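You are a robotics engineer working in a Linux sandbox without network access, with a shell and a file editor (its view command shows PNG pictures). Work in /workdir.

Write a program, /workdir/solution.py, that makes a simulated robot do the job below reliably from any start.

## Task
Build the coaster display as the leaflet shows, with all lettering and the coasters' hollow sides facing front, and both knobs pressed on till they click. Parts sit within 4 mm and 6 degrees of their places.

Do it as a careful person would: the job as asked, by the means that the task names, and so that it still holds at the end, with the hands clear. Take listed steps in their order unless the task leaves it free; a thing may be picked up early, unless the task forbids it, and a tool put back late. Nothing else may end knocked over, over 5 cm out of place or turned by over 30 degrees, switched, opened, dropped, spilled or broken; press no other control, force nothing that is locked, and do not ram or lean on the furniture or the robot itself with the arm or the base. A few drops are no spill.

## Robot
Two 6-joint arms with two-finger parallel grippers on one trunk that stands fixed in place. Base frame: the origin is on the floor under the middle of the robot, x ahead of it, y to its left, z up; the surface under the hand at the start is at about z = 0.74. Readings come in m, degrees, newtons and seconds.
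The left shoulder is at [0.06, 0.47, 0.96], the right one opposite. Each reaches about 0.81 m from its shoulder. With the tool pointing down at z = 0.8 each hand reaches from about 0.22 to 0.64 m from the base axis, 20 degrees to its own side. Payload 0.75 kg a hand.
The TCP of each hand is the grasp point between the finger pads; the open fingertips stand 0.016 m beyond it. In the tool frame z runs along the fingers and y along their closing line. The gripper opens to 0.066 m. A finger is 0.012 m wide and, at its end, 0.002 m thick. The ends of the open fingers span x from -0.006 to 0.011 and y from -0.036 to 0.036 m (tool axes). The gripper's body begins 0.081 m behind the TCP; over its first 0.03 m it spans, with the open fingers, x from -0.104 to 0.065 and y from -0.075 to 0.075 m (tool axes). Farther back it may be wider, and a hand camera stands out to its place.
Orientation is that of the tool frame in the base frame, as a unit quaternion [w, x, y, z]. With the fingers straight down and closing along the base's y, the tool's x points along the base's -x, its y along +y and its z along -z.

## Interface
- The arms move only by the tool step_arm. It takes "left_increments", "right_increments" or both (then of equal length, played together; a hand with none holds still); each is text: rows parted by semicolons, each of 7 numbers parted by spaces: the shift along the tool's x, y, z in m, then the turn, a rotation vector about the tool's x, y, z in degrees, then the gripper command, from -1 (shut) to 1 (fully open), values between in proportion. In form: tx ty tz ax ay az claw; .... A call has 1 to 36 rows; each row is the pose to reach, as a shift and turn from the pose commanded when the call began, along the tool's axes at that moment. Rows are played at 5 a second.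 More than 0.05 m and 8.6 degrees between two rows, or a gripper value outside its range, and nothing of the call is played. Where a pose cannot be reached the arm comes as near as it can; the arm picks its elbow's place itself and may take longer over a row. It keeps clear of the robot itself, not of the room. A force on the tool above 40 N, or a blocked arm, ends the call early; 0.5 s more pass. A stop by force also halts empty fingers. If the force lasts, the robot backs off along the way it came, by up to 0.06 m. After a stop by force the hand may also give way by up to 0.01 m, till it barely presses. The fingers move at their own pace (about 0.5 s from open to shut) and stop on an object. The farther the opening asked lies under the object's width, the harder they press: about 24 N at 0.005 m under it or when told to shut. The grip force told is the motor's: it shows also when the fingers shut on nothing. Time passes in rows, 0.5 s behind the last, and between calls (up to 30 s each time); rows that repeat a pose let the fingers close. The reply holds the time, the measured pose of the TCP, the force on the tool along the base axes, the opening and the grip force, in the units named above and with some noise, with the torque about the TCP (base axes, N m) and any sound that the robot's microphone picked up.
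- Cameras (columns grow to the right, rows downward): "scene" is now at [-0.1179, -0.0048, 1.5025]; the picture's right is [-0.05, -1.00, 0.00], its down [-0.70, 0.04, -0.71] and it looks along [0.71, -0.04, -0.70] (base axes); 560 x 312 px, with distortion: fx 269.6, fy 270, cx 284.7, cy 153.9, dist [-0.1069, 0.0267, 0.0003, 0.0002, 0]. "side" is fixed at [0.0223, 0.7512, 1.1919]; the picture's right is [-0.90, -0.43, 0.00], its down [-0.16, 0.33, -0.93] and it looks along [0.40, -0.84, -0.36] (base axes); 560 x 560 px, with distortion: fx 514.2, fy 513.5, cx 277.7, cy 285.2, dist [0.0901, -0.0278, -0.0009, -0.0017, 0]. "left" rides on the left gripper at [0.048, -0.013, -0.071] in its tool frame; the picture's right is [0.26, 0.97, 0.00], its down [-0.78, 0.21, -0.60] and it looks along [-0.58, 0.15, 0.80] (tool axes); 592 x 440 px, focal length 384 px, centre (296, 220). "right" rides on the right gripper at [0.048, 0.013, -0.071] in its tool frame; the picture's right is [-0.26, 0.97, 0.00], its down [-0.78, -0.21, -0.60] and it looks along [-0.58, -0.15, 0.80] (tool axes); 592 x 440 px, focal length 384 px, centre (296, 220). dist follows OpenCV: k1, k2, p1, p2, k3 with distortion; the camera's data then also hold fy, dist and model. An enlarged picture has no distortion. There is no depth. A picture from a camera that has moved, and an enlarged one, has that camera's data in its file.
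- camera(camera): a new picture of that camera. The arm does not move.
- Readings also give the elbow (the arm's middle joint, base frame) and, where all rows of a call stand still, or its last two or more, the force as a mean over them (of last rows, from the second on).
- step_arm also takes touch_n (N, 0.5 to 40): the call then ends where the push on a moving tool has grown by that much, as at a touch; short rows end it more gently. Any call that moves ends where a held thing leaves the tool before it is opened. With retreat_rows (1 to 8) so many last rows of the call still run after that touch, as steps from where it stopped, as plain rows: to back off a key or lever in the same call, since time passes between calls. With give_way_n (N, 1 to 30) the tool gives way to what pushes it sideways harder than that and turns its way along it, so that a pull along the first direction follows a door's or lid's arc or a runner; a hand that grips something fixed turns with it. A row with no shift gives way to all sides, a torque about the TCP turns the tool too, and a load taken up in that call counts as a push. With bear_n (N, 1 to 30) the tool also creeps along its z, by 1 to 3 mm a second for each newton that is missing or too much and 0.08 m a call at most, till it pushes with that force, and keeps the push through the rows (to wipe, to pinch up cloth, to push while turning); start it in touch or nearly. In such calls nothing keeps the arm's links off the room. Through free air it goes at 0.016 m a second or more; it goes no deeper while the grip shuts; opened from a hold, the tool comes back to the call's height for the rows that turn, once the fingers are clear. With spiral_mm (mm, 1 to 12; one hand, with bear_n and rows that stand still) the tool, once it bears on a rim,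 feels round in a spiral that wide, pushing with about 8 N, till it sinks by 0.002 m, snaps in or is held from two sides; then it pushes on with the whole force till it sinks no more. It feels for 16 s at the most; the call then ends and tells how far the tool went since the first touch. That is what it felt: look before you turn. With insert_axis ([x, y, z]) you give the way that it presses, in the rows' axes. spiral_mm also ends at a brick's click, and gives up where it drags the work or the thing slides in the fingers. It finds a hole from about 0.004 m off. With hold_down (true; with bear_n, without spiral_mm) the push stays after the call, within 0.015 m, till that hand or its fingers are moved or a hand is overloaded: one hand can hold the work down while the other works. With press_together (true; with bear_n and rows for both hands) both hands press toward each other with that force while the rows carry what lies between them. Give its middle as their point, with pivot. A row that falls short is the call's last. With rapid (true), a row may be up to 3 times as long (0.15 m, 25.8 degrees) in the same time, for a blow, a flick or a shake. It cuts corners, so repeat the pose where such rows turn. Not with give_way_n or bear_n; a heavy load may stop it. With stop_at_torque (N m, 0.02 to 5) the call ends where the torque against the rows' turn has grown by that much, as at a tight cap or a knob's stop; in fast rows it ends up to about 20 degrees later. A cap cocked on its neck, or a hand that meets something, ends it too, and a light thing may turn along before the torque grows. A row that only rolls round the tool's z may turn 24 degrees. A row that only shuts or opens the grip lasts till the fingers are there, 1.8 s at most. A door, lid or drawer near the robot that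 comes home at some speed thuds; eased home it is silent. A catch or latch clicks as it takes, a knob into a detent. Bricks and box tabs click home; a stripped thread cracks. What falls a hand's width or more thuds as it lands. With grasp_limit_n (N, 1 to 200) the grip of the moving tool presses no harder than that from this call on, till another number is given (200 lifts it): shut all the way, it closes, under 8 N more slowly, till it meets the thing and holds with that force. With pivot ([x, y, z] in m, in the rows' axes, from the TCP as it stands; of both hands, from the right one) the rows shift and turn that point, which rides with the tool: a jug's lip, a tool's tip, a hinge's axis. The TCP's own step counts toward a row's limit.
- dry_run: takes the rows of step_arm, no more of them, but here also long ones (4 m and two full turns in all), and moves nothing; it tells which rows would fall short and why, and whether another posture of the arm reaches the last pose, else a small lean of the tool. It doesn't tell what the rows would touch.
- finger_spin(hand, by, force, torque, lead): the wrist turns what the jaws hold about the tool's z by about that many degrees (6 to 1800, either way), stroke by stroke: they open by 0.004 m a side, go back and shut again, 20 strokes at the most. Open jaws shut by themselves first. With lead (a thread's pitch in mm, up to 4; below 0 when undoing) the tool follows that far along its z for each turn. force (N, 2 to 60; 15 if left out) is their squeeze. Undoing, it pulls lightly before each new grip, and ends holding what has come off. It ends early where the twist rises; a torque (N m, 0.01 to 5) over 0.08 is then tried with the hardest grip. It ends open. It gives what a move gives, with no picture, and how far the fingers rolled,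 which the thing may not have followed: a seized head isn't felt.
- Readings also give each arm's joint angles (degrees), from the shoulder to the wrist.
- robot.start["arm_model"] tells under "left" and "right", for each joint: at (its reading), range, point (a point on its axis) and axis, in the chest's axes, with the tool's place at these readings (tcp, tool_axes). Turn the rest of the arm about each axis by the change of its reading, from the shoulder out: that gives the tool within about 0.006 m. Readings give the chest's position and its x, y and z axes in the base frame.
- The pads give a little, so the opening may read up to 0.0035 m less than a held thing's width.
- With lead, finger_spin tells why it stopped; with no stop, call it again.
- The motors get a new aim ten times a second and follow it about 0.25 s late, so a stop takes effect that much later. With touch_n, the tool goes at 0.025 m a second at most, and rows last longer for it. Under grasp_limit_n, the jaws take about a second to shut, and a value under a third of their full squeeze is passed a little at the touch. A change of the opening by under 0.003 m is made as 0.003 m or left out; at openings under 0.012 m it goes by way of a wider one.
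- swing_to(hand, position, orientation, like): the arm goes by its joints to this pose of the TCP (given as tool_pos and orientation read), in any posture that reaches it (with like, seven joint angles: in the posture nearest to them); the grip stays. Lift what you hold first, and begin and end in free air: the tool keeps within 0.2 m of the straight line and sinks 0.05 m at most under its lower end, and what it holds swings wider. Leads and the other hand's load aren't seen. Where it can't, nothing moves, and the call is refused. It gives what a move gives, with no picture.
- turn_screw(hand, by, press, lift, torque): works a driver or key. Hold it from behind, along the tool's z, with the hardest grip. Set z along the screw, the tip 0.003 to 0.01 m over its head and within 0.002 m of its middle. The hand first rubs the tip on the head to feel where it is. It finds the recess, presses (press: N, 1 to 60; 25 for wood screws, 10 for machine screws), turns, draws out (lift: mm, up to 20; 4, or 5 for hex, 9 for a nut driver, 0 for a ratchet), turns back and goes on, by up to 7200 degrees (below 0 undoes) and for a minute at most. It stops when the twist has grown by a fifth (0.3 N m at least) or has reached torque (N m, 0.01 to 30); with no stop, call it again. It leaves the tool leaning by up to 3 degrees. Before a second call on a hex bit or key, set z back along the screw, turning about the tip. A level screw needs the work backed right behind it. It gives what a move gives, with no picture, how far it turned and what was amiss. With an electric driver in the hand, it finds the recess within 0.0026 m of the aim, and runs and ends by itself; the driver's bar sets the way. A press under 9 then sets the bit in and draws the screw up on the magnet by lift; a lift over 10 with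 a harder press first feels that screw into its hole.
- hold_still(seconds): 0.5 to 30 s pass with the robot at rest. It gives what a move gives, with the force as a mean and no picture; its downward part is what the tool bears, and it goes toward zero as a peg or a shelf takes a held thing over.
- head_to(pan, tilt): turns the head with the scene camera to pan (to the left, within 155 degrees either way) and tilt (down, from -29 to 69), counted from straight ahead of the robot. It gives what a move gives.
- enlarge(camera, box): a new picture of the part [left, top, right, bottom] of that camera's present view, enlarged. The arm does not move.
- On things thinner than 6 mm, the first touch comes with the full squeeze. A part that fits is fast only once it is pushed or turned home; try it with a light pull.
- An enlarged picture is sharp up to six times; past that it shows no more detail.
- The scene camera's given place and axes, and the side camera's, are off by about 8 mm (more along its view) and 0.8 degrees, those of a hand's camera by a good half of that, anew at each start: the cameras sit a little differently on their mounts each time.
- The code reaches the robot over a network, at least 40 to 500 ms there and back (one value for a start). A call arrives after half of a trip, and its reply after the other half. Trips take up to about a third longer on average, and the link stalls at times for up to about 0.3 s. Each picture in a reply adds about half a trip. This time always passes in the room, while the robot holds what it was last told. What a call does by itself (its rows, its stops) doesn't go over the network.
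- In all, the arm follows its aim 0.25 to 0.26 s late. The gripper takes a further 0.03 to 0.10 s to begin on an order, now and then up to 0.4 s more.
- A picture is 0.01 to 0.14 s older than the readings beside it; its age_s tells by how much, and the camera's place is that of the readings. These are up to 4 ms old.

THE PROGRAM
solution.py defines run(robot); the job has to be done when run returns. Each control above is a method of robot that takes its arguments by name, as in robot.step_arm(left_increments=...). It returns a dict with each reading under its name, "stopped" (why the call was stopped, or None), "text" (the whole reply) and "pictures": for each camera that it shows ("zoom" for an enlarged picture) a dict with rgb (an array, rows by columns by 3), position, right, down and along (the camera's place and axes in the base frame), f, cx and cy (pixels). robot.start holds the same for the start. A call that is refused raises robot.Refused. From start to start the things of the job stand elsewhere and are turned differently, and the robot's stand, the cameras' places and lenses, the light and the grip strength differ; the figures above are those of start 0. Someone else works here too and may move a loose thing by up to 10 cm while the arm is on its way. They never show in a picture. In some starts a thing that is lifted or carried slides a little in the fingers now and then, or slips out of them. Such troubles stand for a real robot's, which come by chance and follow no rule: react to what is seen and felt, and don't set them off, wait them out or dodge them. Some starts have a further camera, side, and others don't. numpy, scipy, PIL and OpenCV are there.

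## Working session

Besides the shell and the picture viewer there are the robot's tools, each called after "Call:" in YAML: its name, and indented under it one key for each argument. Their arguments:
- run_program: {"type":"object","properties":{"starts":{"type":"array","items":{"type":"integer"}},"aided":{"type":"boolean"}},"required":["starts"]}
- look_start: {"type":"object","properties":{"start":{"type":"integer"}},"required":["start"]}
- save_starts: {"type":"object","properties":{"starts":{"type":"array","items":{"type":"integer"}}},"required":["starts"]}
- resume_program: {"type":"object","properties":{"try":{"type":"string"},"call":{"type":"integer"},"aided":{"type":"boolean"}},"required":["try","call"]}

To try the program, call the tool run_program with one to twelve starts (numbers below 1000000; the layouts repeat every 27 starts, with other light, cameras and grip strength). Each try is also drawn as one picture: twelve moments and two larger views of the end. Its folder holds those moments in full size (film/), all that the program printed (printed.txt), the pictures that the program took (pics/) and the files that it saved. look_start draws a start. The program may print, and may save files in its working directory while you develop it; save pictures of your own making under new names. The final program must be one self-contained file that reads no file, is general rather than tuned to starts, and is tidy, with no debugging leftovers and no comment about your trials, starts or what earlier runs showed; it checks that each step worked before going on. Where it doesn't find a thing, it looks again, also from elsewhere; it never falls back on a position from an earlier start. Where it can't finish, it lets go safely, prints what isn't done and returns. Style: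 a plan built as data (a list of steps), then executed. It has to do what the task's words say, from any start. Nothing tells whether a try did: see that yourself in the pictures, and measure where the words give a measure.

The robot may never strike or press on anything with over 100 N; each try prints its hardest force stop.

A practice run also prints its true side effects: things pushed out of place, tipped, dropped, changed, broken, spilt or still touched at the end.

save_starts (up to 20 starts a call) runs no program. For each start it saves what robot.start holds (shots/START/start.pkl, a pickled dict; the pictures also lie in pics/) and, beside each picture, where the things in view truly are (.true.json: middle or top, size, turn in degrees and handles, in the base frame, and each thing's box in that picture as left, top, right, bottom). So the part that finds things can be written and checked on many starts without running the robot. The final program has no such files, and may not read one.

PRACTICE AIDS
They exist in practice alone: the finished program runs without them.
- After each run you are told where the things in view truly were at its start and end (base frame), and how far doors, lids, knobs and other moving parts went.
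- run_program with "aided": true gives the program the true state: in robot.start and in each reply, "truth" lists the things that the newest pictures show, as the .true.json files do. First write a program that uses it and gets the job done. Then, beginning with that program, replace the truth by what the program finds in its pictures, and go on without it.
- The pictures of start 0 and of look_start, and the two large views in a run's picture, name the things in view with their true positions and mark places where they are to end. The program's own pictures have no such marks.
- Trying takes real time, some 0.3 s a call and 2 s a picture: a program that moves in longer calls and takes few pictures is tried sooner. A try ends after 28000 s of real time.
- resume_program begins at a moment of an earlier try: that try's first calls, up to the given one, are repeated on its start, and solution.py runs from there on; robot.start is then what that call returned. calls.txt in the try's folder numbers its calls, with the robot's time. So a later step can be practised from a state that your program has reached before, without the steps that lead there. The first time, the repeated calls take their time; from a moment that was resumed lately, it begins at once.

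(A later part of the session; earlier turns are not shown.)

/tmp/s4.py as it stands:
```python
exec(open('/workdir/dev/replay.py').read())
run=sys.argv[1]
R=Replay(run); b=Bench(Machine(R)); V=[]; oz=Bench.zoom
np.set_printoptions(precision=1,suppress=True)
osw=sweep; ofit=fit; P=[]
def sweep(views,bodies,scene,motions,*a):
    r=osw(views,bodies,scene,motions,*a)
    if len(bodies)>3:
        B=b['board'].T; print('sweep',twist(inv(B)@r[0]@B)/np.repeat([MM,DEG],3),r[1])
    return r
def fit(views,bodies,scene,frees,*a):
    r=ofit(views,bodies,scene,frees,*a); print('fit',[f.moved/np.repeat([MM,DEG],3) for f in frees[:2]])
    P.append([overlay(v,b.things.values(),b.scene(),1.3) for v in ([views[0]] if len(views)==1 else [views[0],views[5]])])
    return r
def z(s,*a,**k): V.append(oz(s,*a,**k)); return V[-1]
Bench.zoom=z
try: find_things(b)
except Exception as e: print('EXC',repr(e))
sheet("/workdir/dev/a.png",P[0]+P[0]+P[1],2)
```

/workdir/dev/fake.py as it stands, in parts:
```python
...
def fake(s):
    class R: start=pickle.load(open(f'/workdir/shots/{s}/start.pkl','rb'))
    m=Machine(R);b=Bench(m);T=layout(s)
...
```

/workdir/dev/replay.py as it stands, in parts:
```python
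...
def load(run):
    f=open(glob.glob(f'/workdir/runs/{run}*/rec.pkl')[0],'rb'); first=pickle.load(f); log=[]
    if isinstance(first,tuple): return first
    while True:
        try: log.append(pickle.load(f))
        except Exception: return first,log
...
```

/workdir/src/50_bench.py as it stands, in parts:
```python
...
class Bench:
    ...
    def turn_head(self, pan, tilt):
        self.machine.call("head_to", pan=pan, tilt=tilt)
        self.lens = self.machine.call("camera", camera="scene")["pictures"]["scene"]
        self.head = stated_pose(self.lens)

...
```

```bash
cd /workdir; cat src/40_arm.py
```

```text
# ---------------------------------------------------------------------------
# The arms
# ---------------------------------------------------------------------------

ELBOW_OFFSET, LINK, HAND_LENGTH = 0.0595, 0.3, 0.2
JOINT_STEPS = np.array([[0, 0, 0], [0, 0, 0], [ELBOW_OFFSET, 0, LINK],
                        [0, 0, LINK], [0, 0, 0], [0, 0, HAND_LENGTH]])
JOINT_AXES = np.array([Z, Y, Y, Z, Y, Z])
JOINT_LOW = np.array([-100, -80, 24, -165, 12, -168]) * DEG
JOINT_HIGH = np.array([120, 66, 160, 165, 120, 168]) * DEG
JOINT_STIFFNESS = np.array([67, 250, 230, 63, 160, 31])     # N m per radian
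MOST_LEAD = 6.8 * DEG                                       # an arm that trails by more is blocked
FULL_OPENING = 0.066
LEVEL_JOINTS = np.array([1, 0, 0, 0, 0, 1], bool)
HOME = np.array([0, -31, 112, 0, 99, 0]) * DEG

FINGER = np.vstack([block((-4.5, 9.5), (-1, 3), (17, 17.5)), block((-22, 23), (3, 25), (-36, -35)),
                    block((-29, 29), (4, 28), (-58, -48)), block((-20, 20), (5, 28), (-75, -74))])
FINGERS = [Shape([(None, FINGER * [1, side, 1])]) for side in (1, -1)]
PALM = Shape([(None, block((-22, 32), (-78, 78), (-101, -76))),
              (None, block((-41, 20), (-31, 31), (-215, -98))),
              (None, block((-112, -39), (-24, 24), (-140, -94))),
              (None, block((30, 68), (-28, 28), (-98, -83)))])
FOREARM = Shape([(None, block((-36, 36), (-36, 36), (-330, 0)))])
# Balls (x, y, z, radius) that fill a finger and the rest of the hand.
FINGER_BALLS = np.array([
    (x + side * (width - radius), y, z, radius) for side in (-1, 0, 1)
    for x, width, y, z, radius in [
        (2.5, 6, 1, 15, 1), (2.5, 7.5, 2.3, 10, 1.8), (2, 9.5, 3.7, 4, 2.8), (2, 12, 5.7, -4, 4.2),
        (1, 15, 8, -14, 6), (1, 19, 11, -26, 8), (0, 24, 14, -40, 10), (0, 28, 15, -54, 11),
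        (0, 20, 16, -68, 11)]]) * MM
PALM_BALLS = np.array(
    [(x, y, -87, 14) for x in (-8, 18) for y in span(66, 16.5)]
    + [(-14, 0, -116, 34), (-88, 0, -117, 30), (-55, 0, -125, 22), (53, 8, -82, 16),
       (53, -8, -82, 16), (0, 0, -160, 34), (0, 0, -200, 34)]) * MM


def joint_frames(q):
    """Frames of the six joints seen from the shoulder; the last one is the tool's."""
    steps = pose(JOINT_STEPS, JOINT_AXES * q[..., None])
    for joint in range(1, 6):
        steps[..., joint, :, :] = steps[..., joint - 1, :, :] @ steps[..., joint, :, :]
    return steps


def forward(q):
    return joint_frames(q)[..., 5, :, :]


def inverse(T):
    """Joint angles for tool poses seen from the shoulder; the elbow's is 0 if out of reach."""
    x, y, z = np.moveaxis(T[..., :3, 3] - HAND_LENGTH * T[..., :3, 2], -1, 0)
    upper, crook = np.hypot(ELBOW_OFFSET, LINK), np.arctan2(ELBOW_OFFSET, LINK)
    cosine = (x * x + y * y + z * z - upper ** 2 - LINK ** 2) / (2 * upper * LINK)
    bend = np.arccos(np.clip(cosine, -1, 1))
    yaw = np.arctan2(y, x)
    lift = (np.arctan2(np.hypot(x, y), z) - crook
            - np.arctan2(LINK * np.sin(bend), upper + LINK * np.cos(bend)))
    forearm = pose(turn=yaw[..., None] * Z) @ pose(turn=(lift + bend + crook)[..., None] * Y)
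    W = inv(forearm) @ T
    return np.stack([yaw, lift, np.where(cosine > 1, 0, bend + crook),
                     np.arctan2(W[..., 1, 2], W[..., 0, 2]),
                     np.arccos(np.clip(W[..., 2, 2], -1, 1)),
                     np.arctan2(W[..., 2, 1], -W[..., 2, 0])], -1)


def jacobian(q):
    frames = joint_frames(q)
    axes = np.einsum("jab,jb->ja", frames[:, :3, :3], JOINT_AXES)
    return np.hstack([np.cross(axes, frames[5, :3, 3] - frames[:, :3, 3]), axes]).T


def joint_room(q):
    """The angle by which the nearest joint is short of the end of its useful range."""
    return np.minimum(q - JOINT_LOW, JOINT_HIGH - q).min(-1)


def shoulder_load(q):
    """The arm's weight on the shoulder's lifting joint: about 1 when it is stretched out."""
    outward = joint_frames(q * [0, 1, 1, 1, 1, 1])[..., 0, 3]
    return (outward @ [0, 0, 1, 0, 1, 0.4])[..., None]


def sag(q):
    """By how much the joints hang behind their aims, friction apart."""
    return ([0, 0, 0.55, 0, 0, 0] + shoulder_load(q) * [0, 1.27, 0, 0, 0, 0]) * DEG


def sticking(q):
    """By how much more an aim must lead before its joint moves."""
    return ([0.3, 0.27, 0.25, 0.13, 0.2, 0.3] + shoulder_load(q) * [0, 0.47, 0, 0, 0, 0]) * DEG


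class Arm:
    """One arm: its readings, its calibration and what it holds."""

    def __init__(self, side, start):
        sign = SIDES[side]
        self.side = side
        self.signs = np.array([-sign, 1, 1, -sign, 1, -sign])
        self.shoulder = pose([0.06, 0.47 * sign, 0.96])
        self.held = self.kind = self.hold = self.in_hand = self.white = None
        self.read(start)
        self.stated_mount = (at(yaw=-14.87 * sign) @ pose([0.0497, 0, -0.071], -36.66 * DEG * Y)
                             @ at(yaw=90))
        self.set_errors(np.zeros(18))
        self.aim = self.q.copy()
        self.stuck, self.lead = np.zeros(6), -sag(self.q)
        self.gap = FULL_OPENING

    def read(self, reply):
        """Takes the readings; the tool's place refines the rounded joint angles."""
        q = np.delete(reply[self.side + "_joint angles"], 2) * DEG * self.signs
        miss = reply[self.side + "_tool_pos"] - (self.shoulder @ forward(q))[:3, 3]
        J = jacobian(q)[:3]
        self.q = q + J.T @ np.linalg.solve(J @ J.T + 0.01 * np.eye(3), miss)
        self.opening = reply[self.side + "_opening"]
        self.force = np.array(reply[self.side + "_wrist_force"])

    def read_picture(self, picture):
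        """Takes the joint angles from the stated place of the hand camera, which is fresher."""
        q = inverse(inv(self.shoulder) @ stated_pose(picture) @ inv(self.stated_mount))
        if abs(q - self.q).max() < 3 * DEG:
            self.q = q

    def set_errors(self, errors):
        """The joints' zero errors, then the shoulder's and the camera's misplacements."""
        self.errors, self.zero = errors, errors[:6]
        self.T = self.shoulder @ untwist(errors[6:12])
        self.mount = self.stated_mount @ untwist(errors[12:])

    @property
    def at_home(self):
        return abs(self.q - HOME).max() < 5 * DEG

    def tool(self, q=None):
        return self.T @ forward((self.q if q is None else q) + self.zero)

    def solve(self, T):
        return inverse(inv(self.T) @ T) - self.zero

    def clasp(self, part, kind, hold):
        """Notes that the fingers have closed on a part."""
        self.held, self.kind, self.hold, self.in_hand = part, kind, hold, inv(self.tool()) @ part.T

    def square_held(self):
        """The pads centre and square a held part, so it can be off its hold only along them."""
        along_pads = twist(self.in_hand @ self.hold) * [1, 0, 1, 0, 1, 0]
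        self.in_hand = untwist(along_pads) @ inv(self.hold)

    def calibrate(self, views):
        """Fits the arm's errors to views of its camera, whose poses have been measured."""
        floor = np.diag(np.repeat([0.3 * MM, 0.06 * DEG], 3) ** 2)
        angles, cameras = np.array([view.q for view in views]), np.array([view.T for view in views])
        scales = inv(np.linalg.cholesky([view.covariance + floor for view in views]))
        spread = np.r_[np.full(6, 2 * DEG), np.repeat([12 * MM, DEG, 5 * MM, 0.5 * DEG], 3)]

        def misses(errors):
            self.set_errors(errors * spread)
            off = twist(inv(cameras) @ self.tool(angles) @ self.mount)
            return np.r_[np.einsum("nab,nb->na", scales, off).ravel(), errors]

        best = least_squares(misses, self.errors / spread, loss="soft_l1", f_scale=2, ftol=1e-4)
        self.set_errors(best.x * spread)

    def bodies(self, q=None):
        """The hand and forearm as bodies that hide things and stand in the way."""
        frames = self.T @ joint_frames((self.q if q is None else q) + self.zero)
        fingers = [Body(shape, frames[5] @ pose(Y * side * self.opening / 2))
                   for shape, side in zip(FINGERS, (1, -1))]
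        return fingers + [Body(PALM, frames[5]), Body(FOREARM, frames[3])]

    def balls(self, q, opening):
        """Centres and radii of balls that fill the hand and forearm, for rows of joint angles."""
        frames = self.T @ joint_frames(q + self.zero)
        finger = FINGER_BALLS + [0, opening / 2, 0, 0]
        hand = np.vstack([finger, finger * [1, -1, 1, 1], PALM_BALLS])
        forearm = np.outer(np.linspace(-0.3, -0.04, 7), Z)
        centres = np.hstack([carry(frames[:, 5], hand[:, :3]), carry(frames[:, 3], forearm)])
        return centres, np.r_[hand[:, 3], np.full(7, 38 * MM)]

    def yielding(self, force):
        """How far the aim must lead the joints for the tool to push with this force."""
        return jacobian(self.q)[:3].T @ (force @ self.T[:3, :3]) / JOINT_STIFFNESS

    def rows(self, aims):
        """The text of step_arm's rows for these joint aims, which become the last ones given."""
        steps = twist(inv(forward(self.aim)) @ forward(aims)) / np.repeat([1, DEG], 3)
        for aim, band in zip(aims, sticking(aims)):
            self.stuck = np.clip(self.stuck + (aim - self.aim) / band, -1, 1)
            self.aim = aim.copy()
        claw = np.clip(2 * self.gap / FULL_OPENING - 1, -1, 1)
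        return "; ".join(" ".join(f"{value:.6f}" for value in (*step, claw)) for step in steps)


def paced(paths, pace):
    """Cuts paths of joint angles, played together, into rows no longer than pace."""
    corners = np.arange(len(paths[0]))
    fine = np.linspace(0, corners[-1], 24 * corners[-1] + 1)

    def along(path, places):
        return np.column_stack([np.interp(places, corners, joint) for joint in np.transpose(path)])

    cost = 1e-9
    for path in paths:
        q = along(path, fine)
        steps = twist(inv(forward(q[:-1])) @ forward(q[1:]))
        turn = np.maximum(norm(steps[:, 3:]), abs(np.diff(q, axis=0)).max(1))
        rows = np.maximum(norm(steps[:, :3]) / pace, turn / min(7 * DEG, 4 * pace))
        cost = np.maximum(cost, rows)
    total = np.r_[0, np.cumsum(cost)]
    places = np.interp(np.linspace(0, total[-1], int(total[-1]) + 2)[1:], total, fine)
    return [along(path, places) for path in paths]


class Machine:
    """The link to the robot, and the arms' elementary moves."""

    def __init__(self, robot):
        self.robot = robot
        self.arms = [Arm(side, robot.start) for side in SIDES]
        self.clicked = False

    def call(self, control, **arguments):
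        try:
            reply = getattr(self.robot, control)(**arguments)
        except self.robot.Refused as refusal:
            raise Failed(f"{control} was refused: {refusal}") from refusal
        if "left_tool_pos" in reply:
            for arm in self.arms:
                arm.read(reply)
        sounds = reply["text"].lower().partition("heard:")[2].split("\n")[0]
        self.clicked |= "snap" in sounds or "click" in sounds
        return reply

    def swing(self, arm, q):
        """Goes to joint angles by swing_to, after which the arm's aim is known exactly."""
        T = arm.shoulder @ forward(q)
        quaternion = np.roll(Rotation.from_matrix(T[:3, :3]).as_quat(), 1)
        readings = np.insert(q * arm.signs / DEG, 2, 0)
        self.call("swing_to", hand=arm.side, position=T[:3, 3].tolist(),
                  orientation=quaternion.tolist(), like=readings.tolist())
        arm.aim = q.copy()

    def play(self, ways, pace=0.04, rest=1):
        """Leads each arm's aim through the joint angles given for it."""
        paths = paced([[arm.aim, *way] for arm, way in ways.items()], pace)
        paths = [np.vstack([path] + [path[-1]] * rest) for path in paths]
        for first in range(0, len(paths[0]), 36):
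            self.send({arm: path[first:first + 36] for arm, path in zip(ways, paths)})

    def send(self, rows):
        texts = {arm.side + "_increments": arm.rows(aims) for arm, aims in rows.items()}
        reply = self.call("step_arm", **texts)
        behind = max(abs(arm.aim - arm.q).max() for arm in rows)
        if reply["stopped"] or "out of reach" in reply["text"] or behind > 12 * DEG:
            for arm in rows:
                arm.aim = arm.q - sag(arm.q)
            raise Failed(f"a move ended early: {reply['stopped'] or 'the arm did not follow'}")

    def grip(self, arms, gap):
        """Opens or shuts the fingers to a gap; 0 grips."""
        for arm in arms:
            arm.gap = gap
        self.play({arm: [arm.aim] for arm in arms}, rest=3)

    def steer(self, arm, way, pace):
        """Moves the joints along a way, with the aim leading by what friction and sag take."""
        way = np.array(way)
        if joint_room(way).min() < -6 * DEG or abs(np.diff([arm.q, *way], axis=0)).max() > 1:
            raise Failed(f"the {arm.side} arm cannot reach that far")
        change = way[-1] - arm.q
        turning = (abs(change) > 0.08 * DEG) * (np.sign(change) - arm.stuck)
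        self.play({arm: way + arm.aim - arm.q + turning * sticking(arm.q)}, pace)
        arm.lead = arm.aim - arm.q

    def glide(self, arm, T, pace=0.012):
        """Moves the tool straight to T."""
        count = 2 + int(norm((T - arm.tool())[:3, 3]) / 0.015)
        self.steer(arm, arm.solve(between(arm.tool(), T, np.arange(1, count + 1) / count)), pace)

    def lift(self, arm, height):
        """Raises the tool straight up, and makes sure that it has got there."""
        goal = shifted(arm.tool(), Z * height)
        for _ in range(3):
            self.glide(arm, goal, 0.005)
            if (goal - arm.tool())[2, 3] < 7 * MM:
                return
        raise Failed(f"the {arm.side} hand does not rise")

    def touch_down(self, arm):
        """Lowers the tool till it, or what it holds, rests on something."""
        goal = arm.tool()
        while goal[2, 3] > TABLE_TOP and arm.force[2] < 8 and (arm.tool() - goal)[2, 3] < 15 * MM:
            goal = shifted(goal, -Z * 5 * MM)
            self.play({arm: [arm.solve(goal) - sag(arm.q)]}, 0.005)

    def creep(self, arm, T, learning=0.2):
        """Goes on a short way from a glide, precisely.

        The joints that bear weight keep their lead, which is learnt slowly, as they move in jerks.
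        The others get a brief push and are then left at ease.
        """
        goal = arm.solve(T)
        end = goal + arm.lead * ~LEVEL_JOINTS
        wanted = abs(goal - arm.q) > 0.13 * sticking(goal) * [1, 1, 1, 1, 1, 4]
        pushed = end + 0.8 * sticking(goal) * np.sign(goal - arm.q) * wanted
        ramp = np.where(LEVEL_JOINTS, pushed, np.linspace(arm.aim, end, 4)[1:])
        self.send({arm: np.vstack([ramp, end])})
        arm.lead = arm.lead + learning * (goal - arm.q)

    def push(self, arm, T, forces, pace=0.006):
        """Aims at T and adds these forces, one after the other."""
        self.play({arm: [arm.solve(T) + arm.lead * ~LEVEL_JOINTS + arm.yielding(force)
                         for force in forces]}, pace)

    def relax(self, arms):
        """Takes the lead out of the aims, so that the hands push on nothing."""
        self.play({arm: [arm.q - sag(arm.q)] for arm in arms}, 0.005, rest=2)
```

Call:
run_program:
  starts: [1002,71,200,205]
  aided: true

```text
start 1002: the program ran to its end; ended at 1339 s after 952 calls; force stops 0; side effects: none; picture: runs/039_start1002/film.png
truly, at the start (base frame, m): terrazzo display plinth middle [0.546, 0.003, 0.777], turned -89.0 degrees; slotted oak riser middle [0.421, 0.001, 0.771], turned -89.0 degrees; purple display coaster middle [0.44, -0.319, 0.8], turned -89.0 degrees; blue display coaster middle [0.601, -0.3, 0.8], turned -89.0 degrees; green display coaster middle [0.332, -0.321, 0.8], turned -89.0 degrees; yellow display coaster middle [0.493, -0.302, 0.8], turned -89.0 degrees; orange display coaster middle [0.385, -0.304, 0.8], turned -89.0 degrees; red display coaster middle [0.548, -0.317, 0.8], turned -89.0 degrees; sign post middle [0.57, 0.344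, 0.852], turned -89.0 degrees; sign post middle [0.571, 0.274, 0.852], turned -89.0 degrees; header sign middle [0.341, -0.001, 0.769], turned -89.0 degrees; black price tile middle [0.39, 0.305, 0.774], turned -89.0 degrees; white price tile middle [0.33, 0.304, 0.774], turned -89.0 degrees; post knob middle [0.481, 0.317, 0.762], turned 106.0 degrees; post knob middle [0.481, 0.272, 0.762], turned -89.0 degrees; coaster display work board middle [0.461, 0.002, 0.753], turned -89.0 degrees
truly, at the end (base frame, m): terrazzo display plinth middle [0.382, -0.008, 0.777], turned -92.0 degrees; slotted oak riser middle [0.419, -0.009, 0.813], turned -92.0 degrees; purple display coaster middle [0.424, 0.094, 0.868], turned -92.0 degrees; blue display coaster middle [0.419, -0.012, 0.868], turned -92.0 degrees; green display coaster middle [0.415, -0.113, 0.868], turned -92.0 degrees; yellow display coaster middle [0.375, 0.096, 0.823], turned -92.0 degrees; orange display coaster middle [0.37, -0.005, 0.823], turned -92.0 degrees; red display coaster middle [0.366, -0.117, 0.823], turned -92.0 degrees; sign post middle [0.426, 0.17, 0.871], turned 176.0 degrees; sign post middle [0.412, -0.19, 0.871], turned -153.0 degrees; header sign middle [0.419, -0.01, 0.943], turned -92.0 degrees; black price tile middle [0.337, 0.047, 0.8], turned -92.0 degrees; white price tile middle [0.332, -0.059, 0.8], turned -92.0 degrees; post knob middle [0.426, 0.17, 0.977], turned -3.0 degrees; post knob middle [0.412, -0.19, 0.977], turned 72.0 degrees
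BUILT

start 71: the program ran to its end; ended at 1773 s after 1041 calls; force stops 0; side effects: none; picture: runs/039_start71/film.png
truly, at the start (base frame, m): terrazzo display plinth middle [0.544, -0.055, 0.777], turned -89.0 degrees; slotted oak riser middle [0.419, -0.057, 0.771], turned -89.0 degrees; purple display coaster middle [0.437, -0.377, 0.8], turned -89.0 degrees; blue display coaster middle [0.598, -0.358, 0.8], turned -89.0 degrees; green display coaster middle [0.329, -0.378, 0.8], turned -89.0 degrees; yellow display coaster middle [0.49, -0.36, 0.8], turned -89.0 degrees; orange display coaster middle [0.382, -0.362, 0.8], turned -89.0 degrees; red display coaster middle [0.545, -0.375, 0.8], turned -89.0 degrees; sign post middle [0.569, 0.285, 0.852], turned -89.0 degrees; sign post middle [0.57, 0.215, 0.852], turned -89.0 degrees; header sign middle [0.339, -0.058, 0.769], turned -89.0 degrees; black price tile middle [0.389, 0.248, 0.774], turned -89.0 degrees; white price tile middle [0.329, 0.247, 0.774], turned -89.0 degrees; post knob middle [0.478, 0.263, 0.762], turned -138.0 degrees; post knob middle [0.48, 0.214, 0.762], turned -89.0 degrees; coaster display work board middle [0.459, -0.056, 0.753], turned -89.0 degrees
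truly, at the end (base frame, m): terrazzo display plinth middle [0.376, -0.027, 0.777], turned -87.0 degrees; slotted oak riser middle [0.413, -0.024, 0.813], turned -87.0 degrees; purple display coaster middle [0.408, 0.084, 0.868], turned -87.0 degrees; blue display coaster middle [0.413, -0.023, 0.868], turned -87.0 degrees; green display coaster middle [0.419, -0.127, 0.868], turned -87.0 degrees; yellow display coaster middle [0.359, 0.081, 0.823], turned -87.0 degrees; orange display coaster middle [0.364, -0.025, 0.823], turned -87.0 degrees; red display coaster middle [0.37, -0.136, 0.823], turned -87.0 degrees; sign post middle [0.404, 0.155, 0.871], turned -105.0 degrees; sign post middle [0.422, -0.205, 0.871], turned 95.0 degrees; header sign middle [0.413, -0.025, 0.943], turned -87.0 degrees; black price tile middle [0.326, 0.023, 0.8], turned -87.0 degrees; white price tile middle [0.331, -0.082, 0.8], turned -87.0 degrees; post knob middle [0.404, 0.155, 0.977], turned -74.0 degrees; post knob middle [0.422, -0.204, 0.977], turned 108.0 degrees
Trouble: the post 1 slipped out of the fingers. 317 | Trouble: the left hand does not get to the sign. 792 | BUILT

start 200: the program ran to its end; ended at 1965 s after 1081 calls; force stops 0; side effects: none; picture: runs/039_start200/film.png
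truly, at the start (base frame, m): terrazzo display plinth middle [0.497, -0.044, 0.777], turned -90.0 degrees; slotted oak riser middle [0.335, -0.007, 0.771], turned -90.0 degrees; purple display coaster middle [0.388, -0.365, 0.8], turned -90.0 degrees; blue display coaster middle [0.55, -0.348, 0.8], turned -90.0 degrees; green display coaster middle [0.28, -0.366, 0.8], turned -90.0 degrees; yellow display coaster middle [0.442, -0.349, 0.8], turned -90.0 degrees; orange display coaster middle [0.334, -0.35, 0.8], turned -90.0 degrees; red display coaster middle [0.496, -0.364, 0.8], turned -90.0 degrees; sign post middle [0.524, 0.296, 0.852], turned -90.0 degrees; sign post middle [0.525, 0.226, 0.852], turned -90.0 degrees; header sign middle [0.292, -0.046, 0.769], turned -90.0 degrees; black price tile middle [0.345, 0.259, 0.774], turned -90.0 degrees; white price tile middle [0.285, 0.259, 0.774], turned -90.0 degrees; post knob middle [0.459, 0.337, 0.762], turned 126.0 degrees; post knob middle [0.449, 0.223, 0.762], turned -90.0 degrees; coaster display work board middle [0.412, -0.045, 0.753], turned -90.0 degrees
truly, at the end (base frame, m): terrazzo display plinth middle [0.362, -0.023, 0.777], turned -81.0 degrees; slotted oak riser middle [0.398, -0.017, 0.813], turned -81.0 degrees; purple display coaster middle [0.381, 0.091, 0.868], turned -81.0 degrees; blue display coaster middle [0.399, -0.019, 0.868], turned -81.0 degrees; green display coaster middle [0.417, -0.124, 0.868], turned -81.0 degrees; yellow display coaster middle [0.333, 0.082, 0.823], turned -81.0 degrees; orange display coaster middle [0.35, -0.022, 0.823], turned -81.0 degrees; red display coaster middle [0.367, -0.127, 0.823], turned -81.0 degrees; sign post middle [0.369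, 0.16, 0.871], turned -141.0 degrees; sign post middle [0.427, -0.195, 0.871], turned -170.0 degrees; header sign middle [0.398, -0.017, 0.943], turned -81.0 degrees; black price tile middle [0.306, 0.021, 0.8], turned -81.0 degrees; white price tile middle [0.323, -0.084, 0.8], turned -81.0 degrees; post knob middle [0.369, 0.16, 0.977], turned -136.0 degrees; post knob middle [0.427, -0.194, 0.977], turned 164.0 degrees
BUILT

start 205: the program ran to its end; ended at 165 s after 168 calls; force stops 0; side effects: none; picture: runs/039_start205/film.png
truly, at the start (base frame, m): terrazzo display plinth middle [0.559, -0.076, 0.777], turned -91.0 degrees; slotted oak riser middle [0.434, -0.074, 0.771], turned -91.0 degrees; purple display coaster middle [0.444, -0.395, 0.8], turned -91.0 degrees; blue display coaster middle [0.606, -0.38, 0.8], turned -91.0 degrees; green display coaster middle [0.336, -0.393, 0.8], turned -91.0 degrees; yellow display coaster middle [0.498, -0.379, 0.8], turned -91.0 degrees; orange display coaster middle [0.39, -0.378, 0.8], turned -91.0 degrees; red display coaster middle [0.552, -0.396, 0.8], turned -91.0 degrees; sign post middle [0.593, 0.264, 0.852], turned -91.0 degrees; sign post middle [0.592, 0.194, 0.852], turned -91.0 degrees; header sign middle [0.309, -0.026, 0.769], turned -92.0 degrees; black price tile middle [0.413, 0.231, 0.774], turned -91.0 degrees; white price tile middle [0.353, 0.232, 0.774], turned -91.0 degrees; post knob middle [0.518, 0.275, 0.762], turned -6.0 degrees; post knob middle [0.502, 0.176, 0.762], turned 118.0 degrees; coaster display work board middle [0.474, -0.075, 0.753], turned -91.0 degrees
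truly, at the end (base frame, m): terrazzo display plinth middle [0.559, -0.076, 0.777], turned -91.0 degrees; slotted oak riser middle [0.434, -0.074, 0.771], turned -91.0 degrees; purple display coaster middle [0.444, -0.395, 0.8], turned -91.0 degrees; blue display coaster middle [0.606, -0.38, 0.8], turned -91.0 degrees; green display coaster middle [0.336, -0.393, 0.8], turned -91.0 degrees; yellow display coaster middle [0.498, -0.379, 0.8], turned -91.0 degrees; orange display coaster middle [0.39, -0.378, 0.8], turned -91.0 degrees; red display coaster middle [0.552, -0.396, 0.8], turned -91.0 degrees; sign post middle [0.593, 0.264, 0.852], turned -91.0 degrees; sign post middle [0.592, 0.194, 0.852], turned -91.0 degrees; header sign middle [0.309, -0.026, 0.769], turned -92.0 degrees; black price tile middle [0.413, 0.231, 0.774], turned -91.0 degrees; white price tile middle [0.353, 0.232, 0.774], turned -91.0 degrees; post knob middle [0.518, 0.275, 0.762], turned -6.0 degrees; post knob middle [0.502, 0.176, 0.762], turned 118.0 degrees
Trouble: the kit is not in sight. 42 | Trouble: the kit is not in sight. 84 | Trouble: the kit is not in sight. 126 | Trouble: the kit is not in sight. 168 | UNDONE find_things ()
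```

```bash
cd /workdir; grep -m4 survey runs/039_start205/log.txt | cut -c1-420; python /tmp/s4.py 039_start205 | head -8
```

```text
fit [array([13.5, -5.7, -0. ,  0. ,  0. , -0.1]), array([-0.9, -1.4, -5.3,  0.6, -0.1, -0. ])]
sweep [ 12.  -10.    0.   -0.    0.    0.5] 0.24843264288372463
fit [array([-20.2,  21.7,  -0. ,  -0. ,  -0. ,  -0.9]), array([ 13.8, -21.8,  -6.4,  -2. ,  -1.8,   2.2])]
fit [array([-7.9, 19.3, 29.6,  0.8,  1.7, -1.8]), array([ -3.5, -15. ,   0. ,   0. ,   0. ,   0.8])]
fit [array([-0.7, -0.9,  1. , -0.2,  0.1, -0.4]), array([-2.1, -1.1,  0. ,  0. , -0. , -0.2])]
fit [array([-18.4,   2.5,   0. ,   0. ,  -0. ,  -0.1]), array([ 1.1,  6.1, 10.9, -1.2, -0.3,  0.2])]
sweep [ 18.  -10.   -0.   -0.   -0.   -2.5] 0.31056595356979716
fit [array([  5.4, -23.7,   0. ,   0. ,   0. ,   2.3]), array([-15.4,  12.1,  15.6,   0.2,   2.4,  -1.9])]
```

View /workdir/dev/a.png

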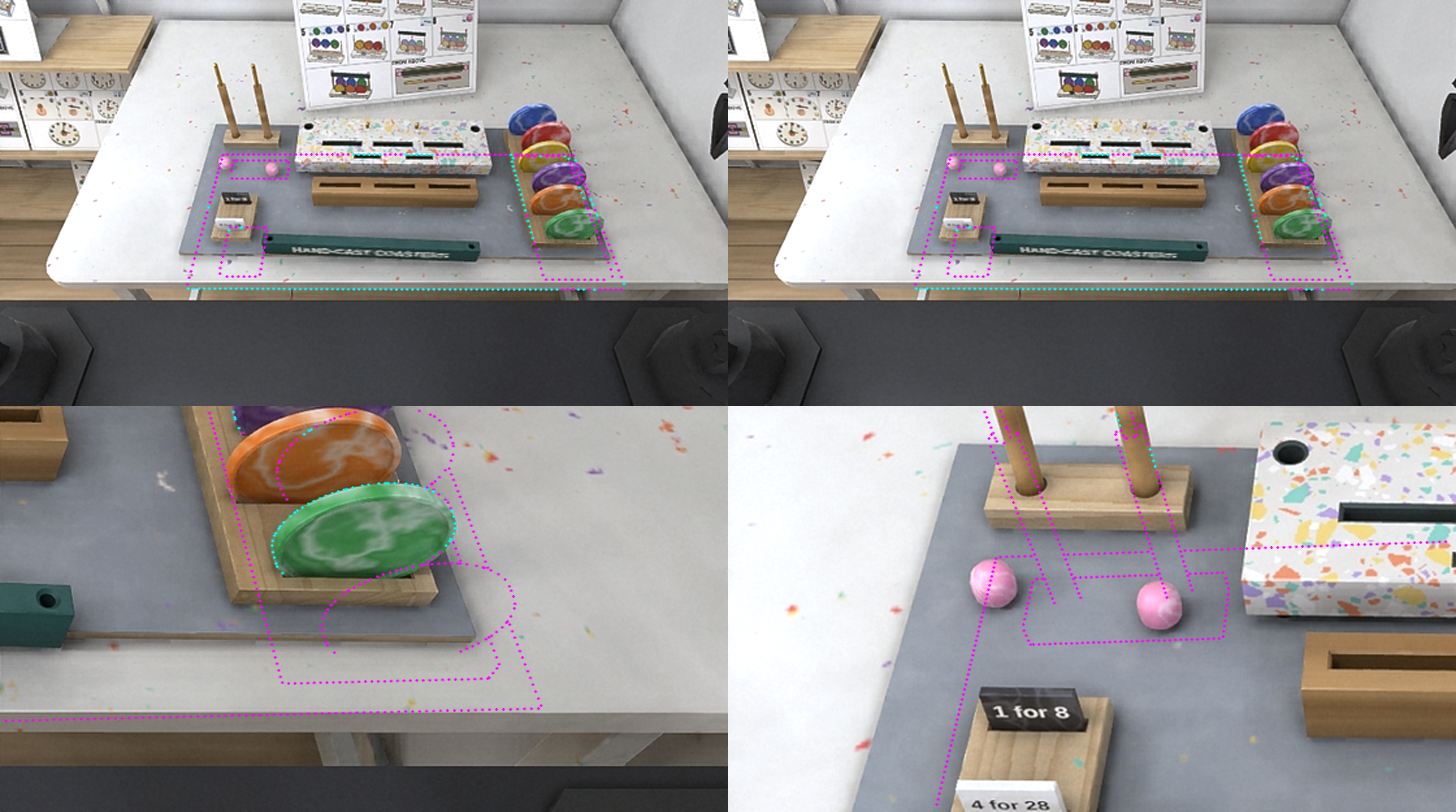

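```bash
cd /workdir; sed -n 128,237p src/10_geometry.py; ls shots | wc -l; ls shots | sort -n | tr '\n' ' '; ls shots/5 shots/5/pics; cat dev/lay.py | head -20
```

```text
class Shape:
    """Convex solids and flat marks on them, each with the name of its paint."""

    def __init__(self, solids, marks=()):
        self.solids, self.marks = ([points * MM for _, points in some] for some in (solids, marks))
        self.paints = [paint for paint, _ in solids]
        self.points, self.hulls, edges = np.vstack(self.solids), [], []
        for paint, points in solids:
            points = points * MM
            hull = ConvexHull(points)
            middle = (points.min(0) + points.max(0)) / 2
            planes = np.unique(hull.equations.round(6), axis=0)
            self.hulls.append((planes, middle, norm(points - middle).max()))
            normals = hull.equations[:, :3]
            for face, corners in enumerate(hull.simplices):
                for corner, other in enumerate(hull.neighbors[face]):
                    if paint and other > face and normals[face] @ normals[other] < 0.99999:
                        a, b = points[np.delete(corners, corner)]
                        edges.append((a, b, normals[face], normals[other],
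                                      unit(normals[face] + normals[other]), paint, False))
        for paint, points in marks:
            normal = unit(np.cross(points[1] - points[0], points[2] - points[1]))
            for a, b in zip(points * MM, np.roll(points, -1, 0) * MM):
                edges.append((a, b, normal, normal, unit(np.cross(b - a, normal)), paint, True))
        if edges:
            self.a, self.b, self.face, self.other, self.out, self.paint, self.mark = map(
                np.array, zip(*edges))
        self.middle = (self.points.min(0) + self.points.max(0)) / 2
        self.radius = norm(self.points - self.middle).max()


@dataclass(eq=False)
class Body:
    """A thing in the model."""
    shape: Shape
    T: np.ndarray
    name: str = ""
    kind: str = ""
    base: object = None         # the body that it rests on; none while it is held or lost
    origin: object = None       # the place that it was last taken from
    target: object = None       # the place that it was last brought to

    @property
    def upright(self):
        return self.T[2, 2] > 0.9

    @property
    def middle(self):
        return carry(self.T, self.shape.middle[None])[0]

    @property
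    def points(self):
        return carry(self.T, self.shape.points)

    def leave(self, sink=0.0):
        """Notes that the body no longer rests on its base, and where it did."""
        self.origin, self.base = Place(self.base, inv(self.base.T) @ self.T, sink), None


@dataclass
class Place:
    """A pose on a base, and how deep (m) a part goes in to get there."""
    base: Body
    seat: np.ndarray
    sink: float = 0.0

    @property
    def T(self):
        return self.base.T @ self.seat


def hidden(eye, points, bodies):
    """Which of the points the bodies hide from the eye."""
    covered = np.zeros(len(points), bool)
    for body in bodies:
        back = inv(body.T)
        origin = carry(back, eye[None])[0]
        rays = carry(back, points) - origin
        lengths = (rays * rays).sum(1)
        for planes, middle, radius in body.shape.hulls:
            nearest = origin + np.clip(rays @ (middle - origin) / lengths, 0, 1)[:, None] * rays
            near = np.flatnonzero((norm(nearest - middle) < radius) & ~covered)
            if len(near):
                slope = rays[near] @ planes[:, :3].T + 1e-15
                cut = -(planes[:, :3] @ origin + planes[:, 3] + 0.4 * MM) / slope
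                enter = np.where(slope < 0, cut, 0).max(1, initial=0)
                covered[near] = enter < np.where(slope > 0, cut, 1).min(1, initial=1)
    return covered


def clearance(points, radii, bodies, enough=0.04):
    """Least gap between the bodies and each row of balls (points: rows x balls x 3)."""
    gap = np.full(points.shape[:2], enough)
    for body in bodies:
        rows, balls = np.nonzero(norm(points - body.middle) < body.shape.radius + radii + enough)
        if len(rows):
            local = carry(inv(body.T), points[rows, balls])
            for planes, _, _ in body.shape.hulls:
                distance = (local @ planes[:, :3].T + planes[:, 3]).max(1) - radii[balls]
                gap[rows, balls] = np.minimum(gap[rows, balls], distance)
    return gap.min(1)


def gap_between(points, bodies):
    return clearance(points[None], np.zeros(len(points)), bodies)[0]


def best_of(options):
    """Of tuples that begin with a score, the one with the highest."""
    return max(options, key=lambda option: option[0])
40
0 1 2 3 4 5 6 7 8 9 10 11 12 13 14 15 16 17 18 19 20 21 22 23 24 25 26 27 28 29 30 31 32 33 34 35 36 37 38 39 shots/5:
pics
start.pkl

shots/5/pics:
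000_left.json
000_left.png
000_left.true.json
000_right.json
000_right.png
000_right.true.json
000_scene.json
000_scene.png
000_scene.true.json
000_side.json
000_side.png
000_side.true.json
import json,glob,numpy as np
def layout(s):
    T={}
    for f in sorted(glob.glob(f'/workdir/shots/{s}/pics/*.true.json')):
        seen={}
        for t in json.load(open(f))['things']: seen.setdefault(t['name'],[]).append(t)
        for k,v in seen.items():
            if len(v)>len(T.get(k,[])): T[k]=v
    return T
if __name__=='__main__':
  for s in range(27):
    T=layout(s);b=T['coaster display work board'][0];a=np.radians(b['yaw']+90);c=np.array(b['centre'][:2]);R=np.array([[np.cos(a),np.sin(a)],[-np.sin(a),np.cos(a)]])
    f=lambda t:'(%4.0f %4.0f %4.0f)'%(*(R@(np.array(t['centre'][:2])-c)*1000),(t['yaw']-b['yaw']+90)%180-90)
    print('%2d'%s,'B %.3f %6.3f %3.0f'%(*c,b['yaw']+90),'P',f(T['terrazzo display plinth'][0]),'R',f(T['slotted oak riser'][0]),'S',f(T['header sign'][0]),'K',*[f(k)[:10] for k in T.get('post knob',[])])
```

Call:
save_starts:
  starts: [300,301,302,303,304,305,306,307,308,309,310,311,312,313,314,315,316,317,318,319]

```text
shots/300: start.pkl, pics/000_scene.true.json, pics/000_right.true.json, pics/000_left.true.json, pics/000_side.true.json
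shots/301: start.pkl, pics/000_scene.true.json, pics/000_right.true.json, pics/000_left.true.json, pics/000_side.true.json
shots/302: start.pkl, pics/000_scene.true.json, pics/000_right.true.json, pics/000_left.true.json, pics/000_side.true.json
shots/303: start.pkl, pics/000_scene.true.json, pics/000_right.true.json, pics/000_left.true.json, pics/000_side.true.json
shots/304: start.pkl, pics/000_scene.true.json, pics/000_right.true.json, pics/000_left.true.json, pics/000_side.true.json
shots/305: start.pkl, pics/000_scene.true.json, pics/000_right.true.json, pics/000_left.true.json, pics/000_side.true.json
shots/306: start.pkl, pics/000_scene.true.json, pics/000_right.true.json, pics/000_left.true.json, pics/000_side.true.json
shots/307: start.pkl, pics/000_scene.true.json, pics/000_right.true.json, pics/000_left.true.json, pics/000_side.true.json
shots/308: start.pkl, pics/000_scene.true.json, pics/000_right.true.json, pics/000_left.true.json, pics/000_side.true.json
shots/309: start.pkl, pics/000_scene.true.json, pics/000_right.true.json, pics/000_left.true.json, pics/000_side.true.json
shots/310: start.pkl, pics/000_scene.true.json, pics/000_right.true.json, pics/000_left.true.json, pics/000_side.true.json
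shots/311: start.pkl, pics/000_scene.true.json, pics/000_right.true.json, pics/000_left.true.json, pics/000_side.true.json
shots/312: start.pkl, pics/000_scene.true.json, pics/000_right.true.json, pics/000_left.true.json, pics/000_side.true.json
shots/313: start.pkl, pics/000_scene.true.json, pics/000_right.true.json, pics/000_left.true.json, pics/000_side.true.json
shots/314: start.pkl, pics/000_scene.true.json, pics/000_right.true.json, pics/000_left.true.json, pics/000_side.true.json
shots/315: start.pkl, pics/000_scene.true.json, pics/000_right.true.json, pics/000_left.true.json, pics/000_side.true.json
shots/316: start.pkl, pics/000_scene.true.json, pics/000_right.true.json, pics/000_left.true.json, pics/000_side.true.json
shots/317: start.pkl, pics/000_scene.true.json, pics/000_right.true.json, pics/000_left.true.json, pics/000_side.true.json
shots/318: start.pkl, pics/000_scene.true.json, pics/000_right.true.json, pics/000_left.true.json, pics/000_side.true.json
shots/319: start.pkl, pics/000_scene.true.json, pics/000_right.true.json, pics/000_left.true.json, pics/000_side.true.json
```

Call:
save_starts:
  starts: [320,321,322,323,324,325,326,327,328,329,330,331,332,333,334,335,336,337,338,339]

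```text
shots/320: start.pkl, pics/000_scene.true.json, pics/000_right.true.json, pics/000_left.true.json, pics/000_side.true.json
shots/321: start.pkl, pics/000_scene.true.json, pics/000_right.true.json, pics/000_left.true.json, pics/000_side.true.json
shots/322: start.pkl, pics/000_scene.true.json, pics/000_right.true.json, pics/000_left.true.json, pics/000_side.true.json
shots/323: start.pkl, pics/000_scene.true.json, pics/000_right.true.json, pics/000_left.true.json, pics/000_side.true.json
shots/324: start.pkl, pics/000_scene.true.json, pics/000_right.true.json, pics/000_left.true.json, pics/000_side.true.json
shots/325: start.pkl, pics/000_scene.true.json, pics/000_right.true.json, pics/000_left.true.json, pics/000_side.true.json
shots/326: start.pkl, pics/000_scene.true.json, pics/000_right.true.json, pics/000_left.true.json, pics/000_side.true.json
shots/327: start.pkl, pics/000_scene.true.json, pics/000_right.true.json, pics/000_left.true.json, pics/000_side.true.json
shots/328: start.pkl, pics/000_scene.true.json, pics/000_right.true.json, pics/000_left.true.json, pics/000_side.true.json
shots/329: start.pkl, pics/000_scene.true.json, pics/000_right.true.json, pics/000_left.true.json, pics/000_side.true.json
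shots/330: start.pkl, pics/000_scene.true.json, pics/000_right.true.json, pics/000_left.true.json, pics/000_side.true.json
shots/331: start.pkl, pics/000_scene.true.json, pics/000_right.true.json, pics/000_left.true.json, pics/000_side.true.json
shots/332: start.pkl, pics/000_scene.true.json, pics/000_right.true.json, pics/000_left.true.json, pics/000_side.true.json
shots/333: start.pkl, pics/000_scene.true.json, pics/000_right.true.json, pics/000_left.true.json, pics/000_side.true.json
shots/334: start.pkl, pics/000_scene.true.json, pics/000_right.true.json, pics/000_left.true.json, pics/000_side.true.json
shots/335: start.pkl, pics/000_scene.true.json, pics/000_right.true.json, pics/000_left.true.json, pics/000_side.true.json
shots/336: start.pkl, pics/000_scene.true.json, pics/000_right.true.json, pics/000_left.true.json, pics/000_side.true.json
shots/337: start.pkl, pics/000_scene.true.json, pics/000_right.true.json, pics/000_left.true.json, pics/000_side.true.json
shots/338: start.pkl, pics/000_scene.true.json, pics/000_right.true.json, pics/000_left.true.json, pics/000_side.true.json
shots/339: start.pkl, pics/000_scene.true.json, pics/000_right.true.json, pics/000_left.true.json, pics/000_side.true.json
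```

Call:
save_starts:
  starts: [340,341,342,343,344,345,346,347,348,349,350,351,352,353,354,355,356,357,358,359]

```text
shots/340: start.pkl, pics/000_scene.true.json, pics/000_right.true.json, pics/000_left.true.json, pics/000_side.true.json
shots/341: start.pkl, pics/000_scene.true.json, pics/000_right.true.json, pics/000_left.true.json, pics/000_side.true.json
shots/342: start.pkl, pics/000_scene.true.json, pics/000_right.true.json, pics/000_left.true.json, pics/000_side.true.json
shots/343: start.pkl, pics/000_scene.true.json, pics/000_right.true.json, pics/000_left.true.json, pics/000_side.true.json
shots/344: start.pkl, pics/000_scene.true.json, pics/000_right.true.json, pics/000_left.true.json, pics/000_side.true.json
shots/345: start.pkl, pics/000_scene.true.json, pics/000_right.true.json, pics/000_left.true.json, pics/000_side.true.json
shots/346: start.pkl, pics/000_scene.true.json, pics/000_right.true.json, pics/000_left.true.json, pics/000_side.true.json
shots/347: start.pkl, pics/000_scene.true.json, pics/000_right.true.json, pics/000_left.true.json, pics/000_side.true.json
shots/348: start.pkl, pics/000_scene.true.json, pics/000_right.true.json, pics/000_left.true.json, pics/000_side.true.json
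shots/349: start.pkl, pics/000_scene.true.json, pics/000_right.true.json, pics/000_left.true.json, pics/000_side.true.json
shots/350: start.pkl, pics/000_scene.true.json, pics/000_right.true.json, pics/000_left.true.json, pics/000_side.true.json
shots/351: start.pkl, pics/000_scene.true.json, pics/000_right.true.json, pics/000_left.true.json, pics/000_side.true.json
shots/352: start.pkl, pics/000_scene.true.json, pics/000_right.true.json, pics/000_left.true.json, pics/000_side.true.json
shots/353: start.pkl, pics/000_scene.true.json, pics/000_right.true.json, pics/000_left.true.json, pics/000_side.true.json
shots/354: start.pkl, pics/000_scene.true.json, pics/000_right.true.json, pics/000_left.true.json, pics/000_side.true.json
shots/355: start.pkl, pics/000_scene.true.json, pics/000_right.true.json, pics/000_left.true.json, pics/000_side.true.json
shots/356: start.pkl, pics/000_scene.true.json, pics/000_right.true.json, pics/000_left.true.json, pics/000_side.true.json
shots/357: start.pkl, pics/000_scene.true.json, pics/000_right.true.json, pics/000_left.true.json, pics/000_side.true.json
shots/358: start.pkl, pics/000_scene.true.json, pics/000_right.true.json, pics/000_left.true.json, pics/000_side.true.json
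shots/359: start.pkl, pics/000_scene.true.json, pics/000_right.true.json, pics/000_left.true.json, pics/000_side.true.json
```

Call:
save_starts:
  starts: [360,361,362,363,364,365,366,367,368,369,370,371,372,373,374,375,376,377,378,379]

```text
shots/360: start.pkl, pics/000_scene.true.json, pics/000_right.true.json, pics/000_left.true.json, pics/000_side.true.json
shots/361: start.pkl, pics/000_scene.true.json, pics/000_right.true.json, pics/000_left.true.json, pics/000_side.true.json
shots/362: start.pkl, pics/000_scene.true.json, pics/000_right.true.json, pics/000_left.true.json, pics/000_side.true.json
shots/363: start.pkl, pics/000_scene.true.json, pics/000_right.true.json, pics/000_left.true.json, pics/000_side.true.json
shots/364: start.pkl, pics/000_scene.true.json, pics/000_right.true.json, pics/000_left.true.json, pics/000_side.true.json
shots/365: start.pkl, pics/000_scene.true.json, pics/000_right.true.json, pics/000_left.true.json, pics/000_side.true.json
shots/366: start.pkl, pics/000_scene.true.json, pics/000_right.true.json, pics/000_left.true.json, pics/000_side.true.json
shots/367: start.pkl, pics/000_scene.true.json, pics/000_right.true.json, pics/000_left.true.json, pics/000_side.true.json
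shots/368: start.pkl, pics/000_scene.true.json, pics/000_right.true.json, pics/000_left.true.json, pics/000_side.true.json
shots/369: start.pkl, pics/000_scene.true.json, pics/000_right.true.json, pics/000_left.true.json, pics/000_side.true.json
shots/370: start.pkl, pics/000_scene.true.json, pics/000_right.true.json, pics/000_left.true.json, pics/000_side.true.json
shots/371: start.pkl, pics/000_scene.true.json, pics/000_right.true.json, pics/000_left.true.json, pics/000_side.true.json
shots/372: start.pkl, pics/000_scene.true.json, pics/000_right.true.json, pics/000_left.true.json, pics/000_side.true.json
shots/373: start.pkl, pics/000_scene.true.json, pics/000_right.true.json, pics/000_left.true.json, pics/000_side.true.json
shots/374: start.pkl, pics/000_scene.true.json, pics/000_right.true.json, pics/000_left.true.json, pics/000_side.true.json
shots/375: start.pkl, pics/000_scene.true.json, pics/000_right.true.json, pics/000_left.true.json, pics/000_side.true.json
shots/376: start.pkl, pics/000_scene.true.json, pics/000_right.true.json, pics/000_left.true.json, pics/000_side.true.json
shots/377: start.pkl, pics/000_scene.true.json, pics/000_right.true.json, pics/000_left.true.json, pics/000_side.true.json
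shots/378: start.pkl, pics/000_scene.true.json, pics/000_right.true.json, pics/000_left.true.json, pics/000_side.true.json
shots/379: start.pkl, pics/000_scene.true.json, pics/000_right.true.json, pics/000_left.true.json, pics/000_side.true.json
```

```bash
cd /workdir; python - <<'E'
import pickle,cv2,numpy as np
ims=[]
for s in range(300,340):
    p=pickle.load(open(f'shots/{s}/start.pkl','rb'))['pictures']['scene']
    im=cv2.resize(p['rgb'][...,::-1],(315,175),interpolation=cv2.INTER_AREA).copy(); cv2.putText(im,str(s),(3,14),0,.5,(0,255,0),1); ims.append(im)
cv2.imwrite('dev/a.png',np.vstack([np.hstack(ims[i:i+5]) for i in range(0,40,5)]))
print({k:(v if k!='rgb' else v.shape) for k,v in p.items()})
E
```

```text
{'position': array([-0.121 ,  0.0033,  1.4975]), 'right': array([ 0.0386, -0.9993,  0.    ]), 'down': array([-0.7392, -0.0286, -0.6729]), 'along': array([ 0.6724,  0.026 , -0.7397]), 'f': 236.0, 'cx': 284.7, 'cy': 153.9, 'fy': 236.4, 'dist': array([-0.1069,  0.0267,  0.0003,  0.0002,  0.    ]), 'model': 'radial', 'age_s': 0.035, 'rgb': (312, 560, 3)}
```

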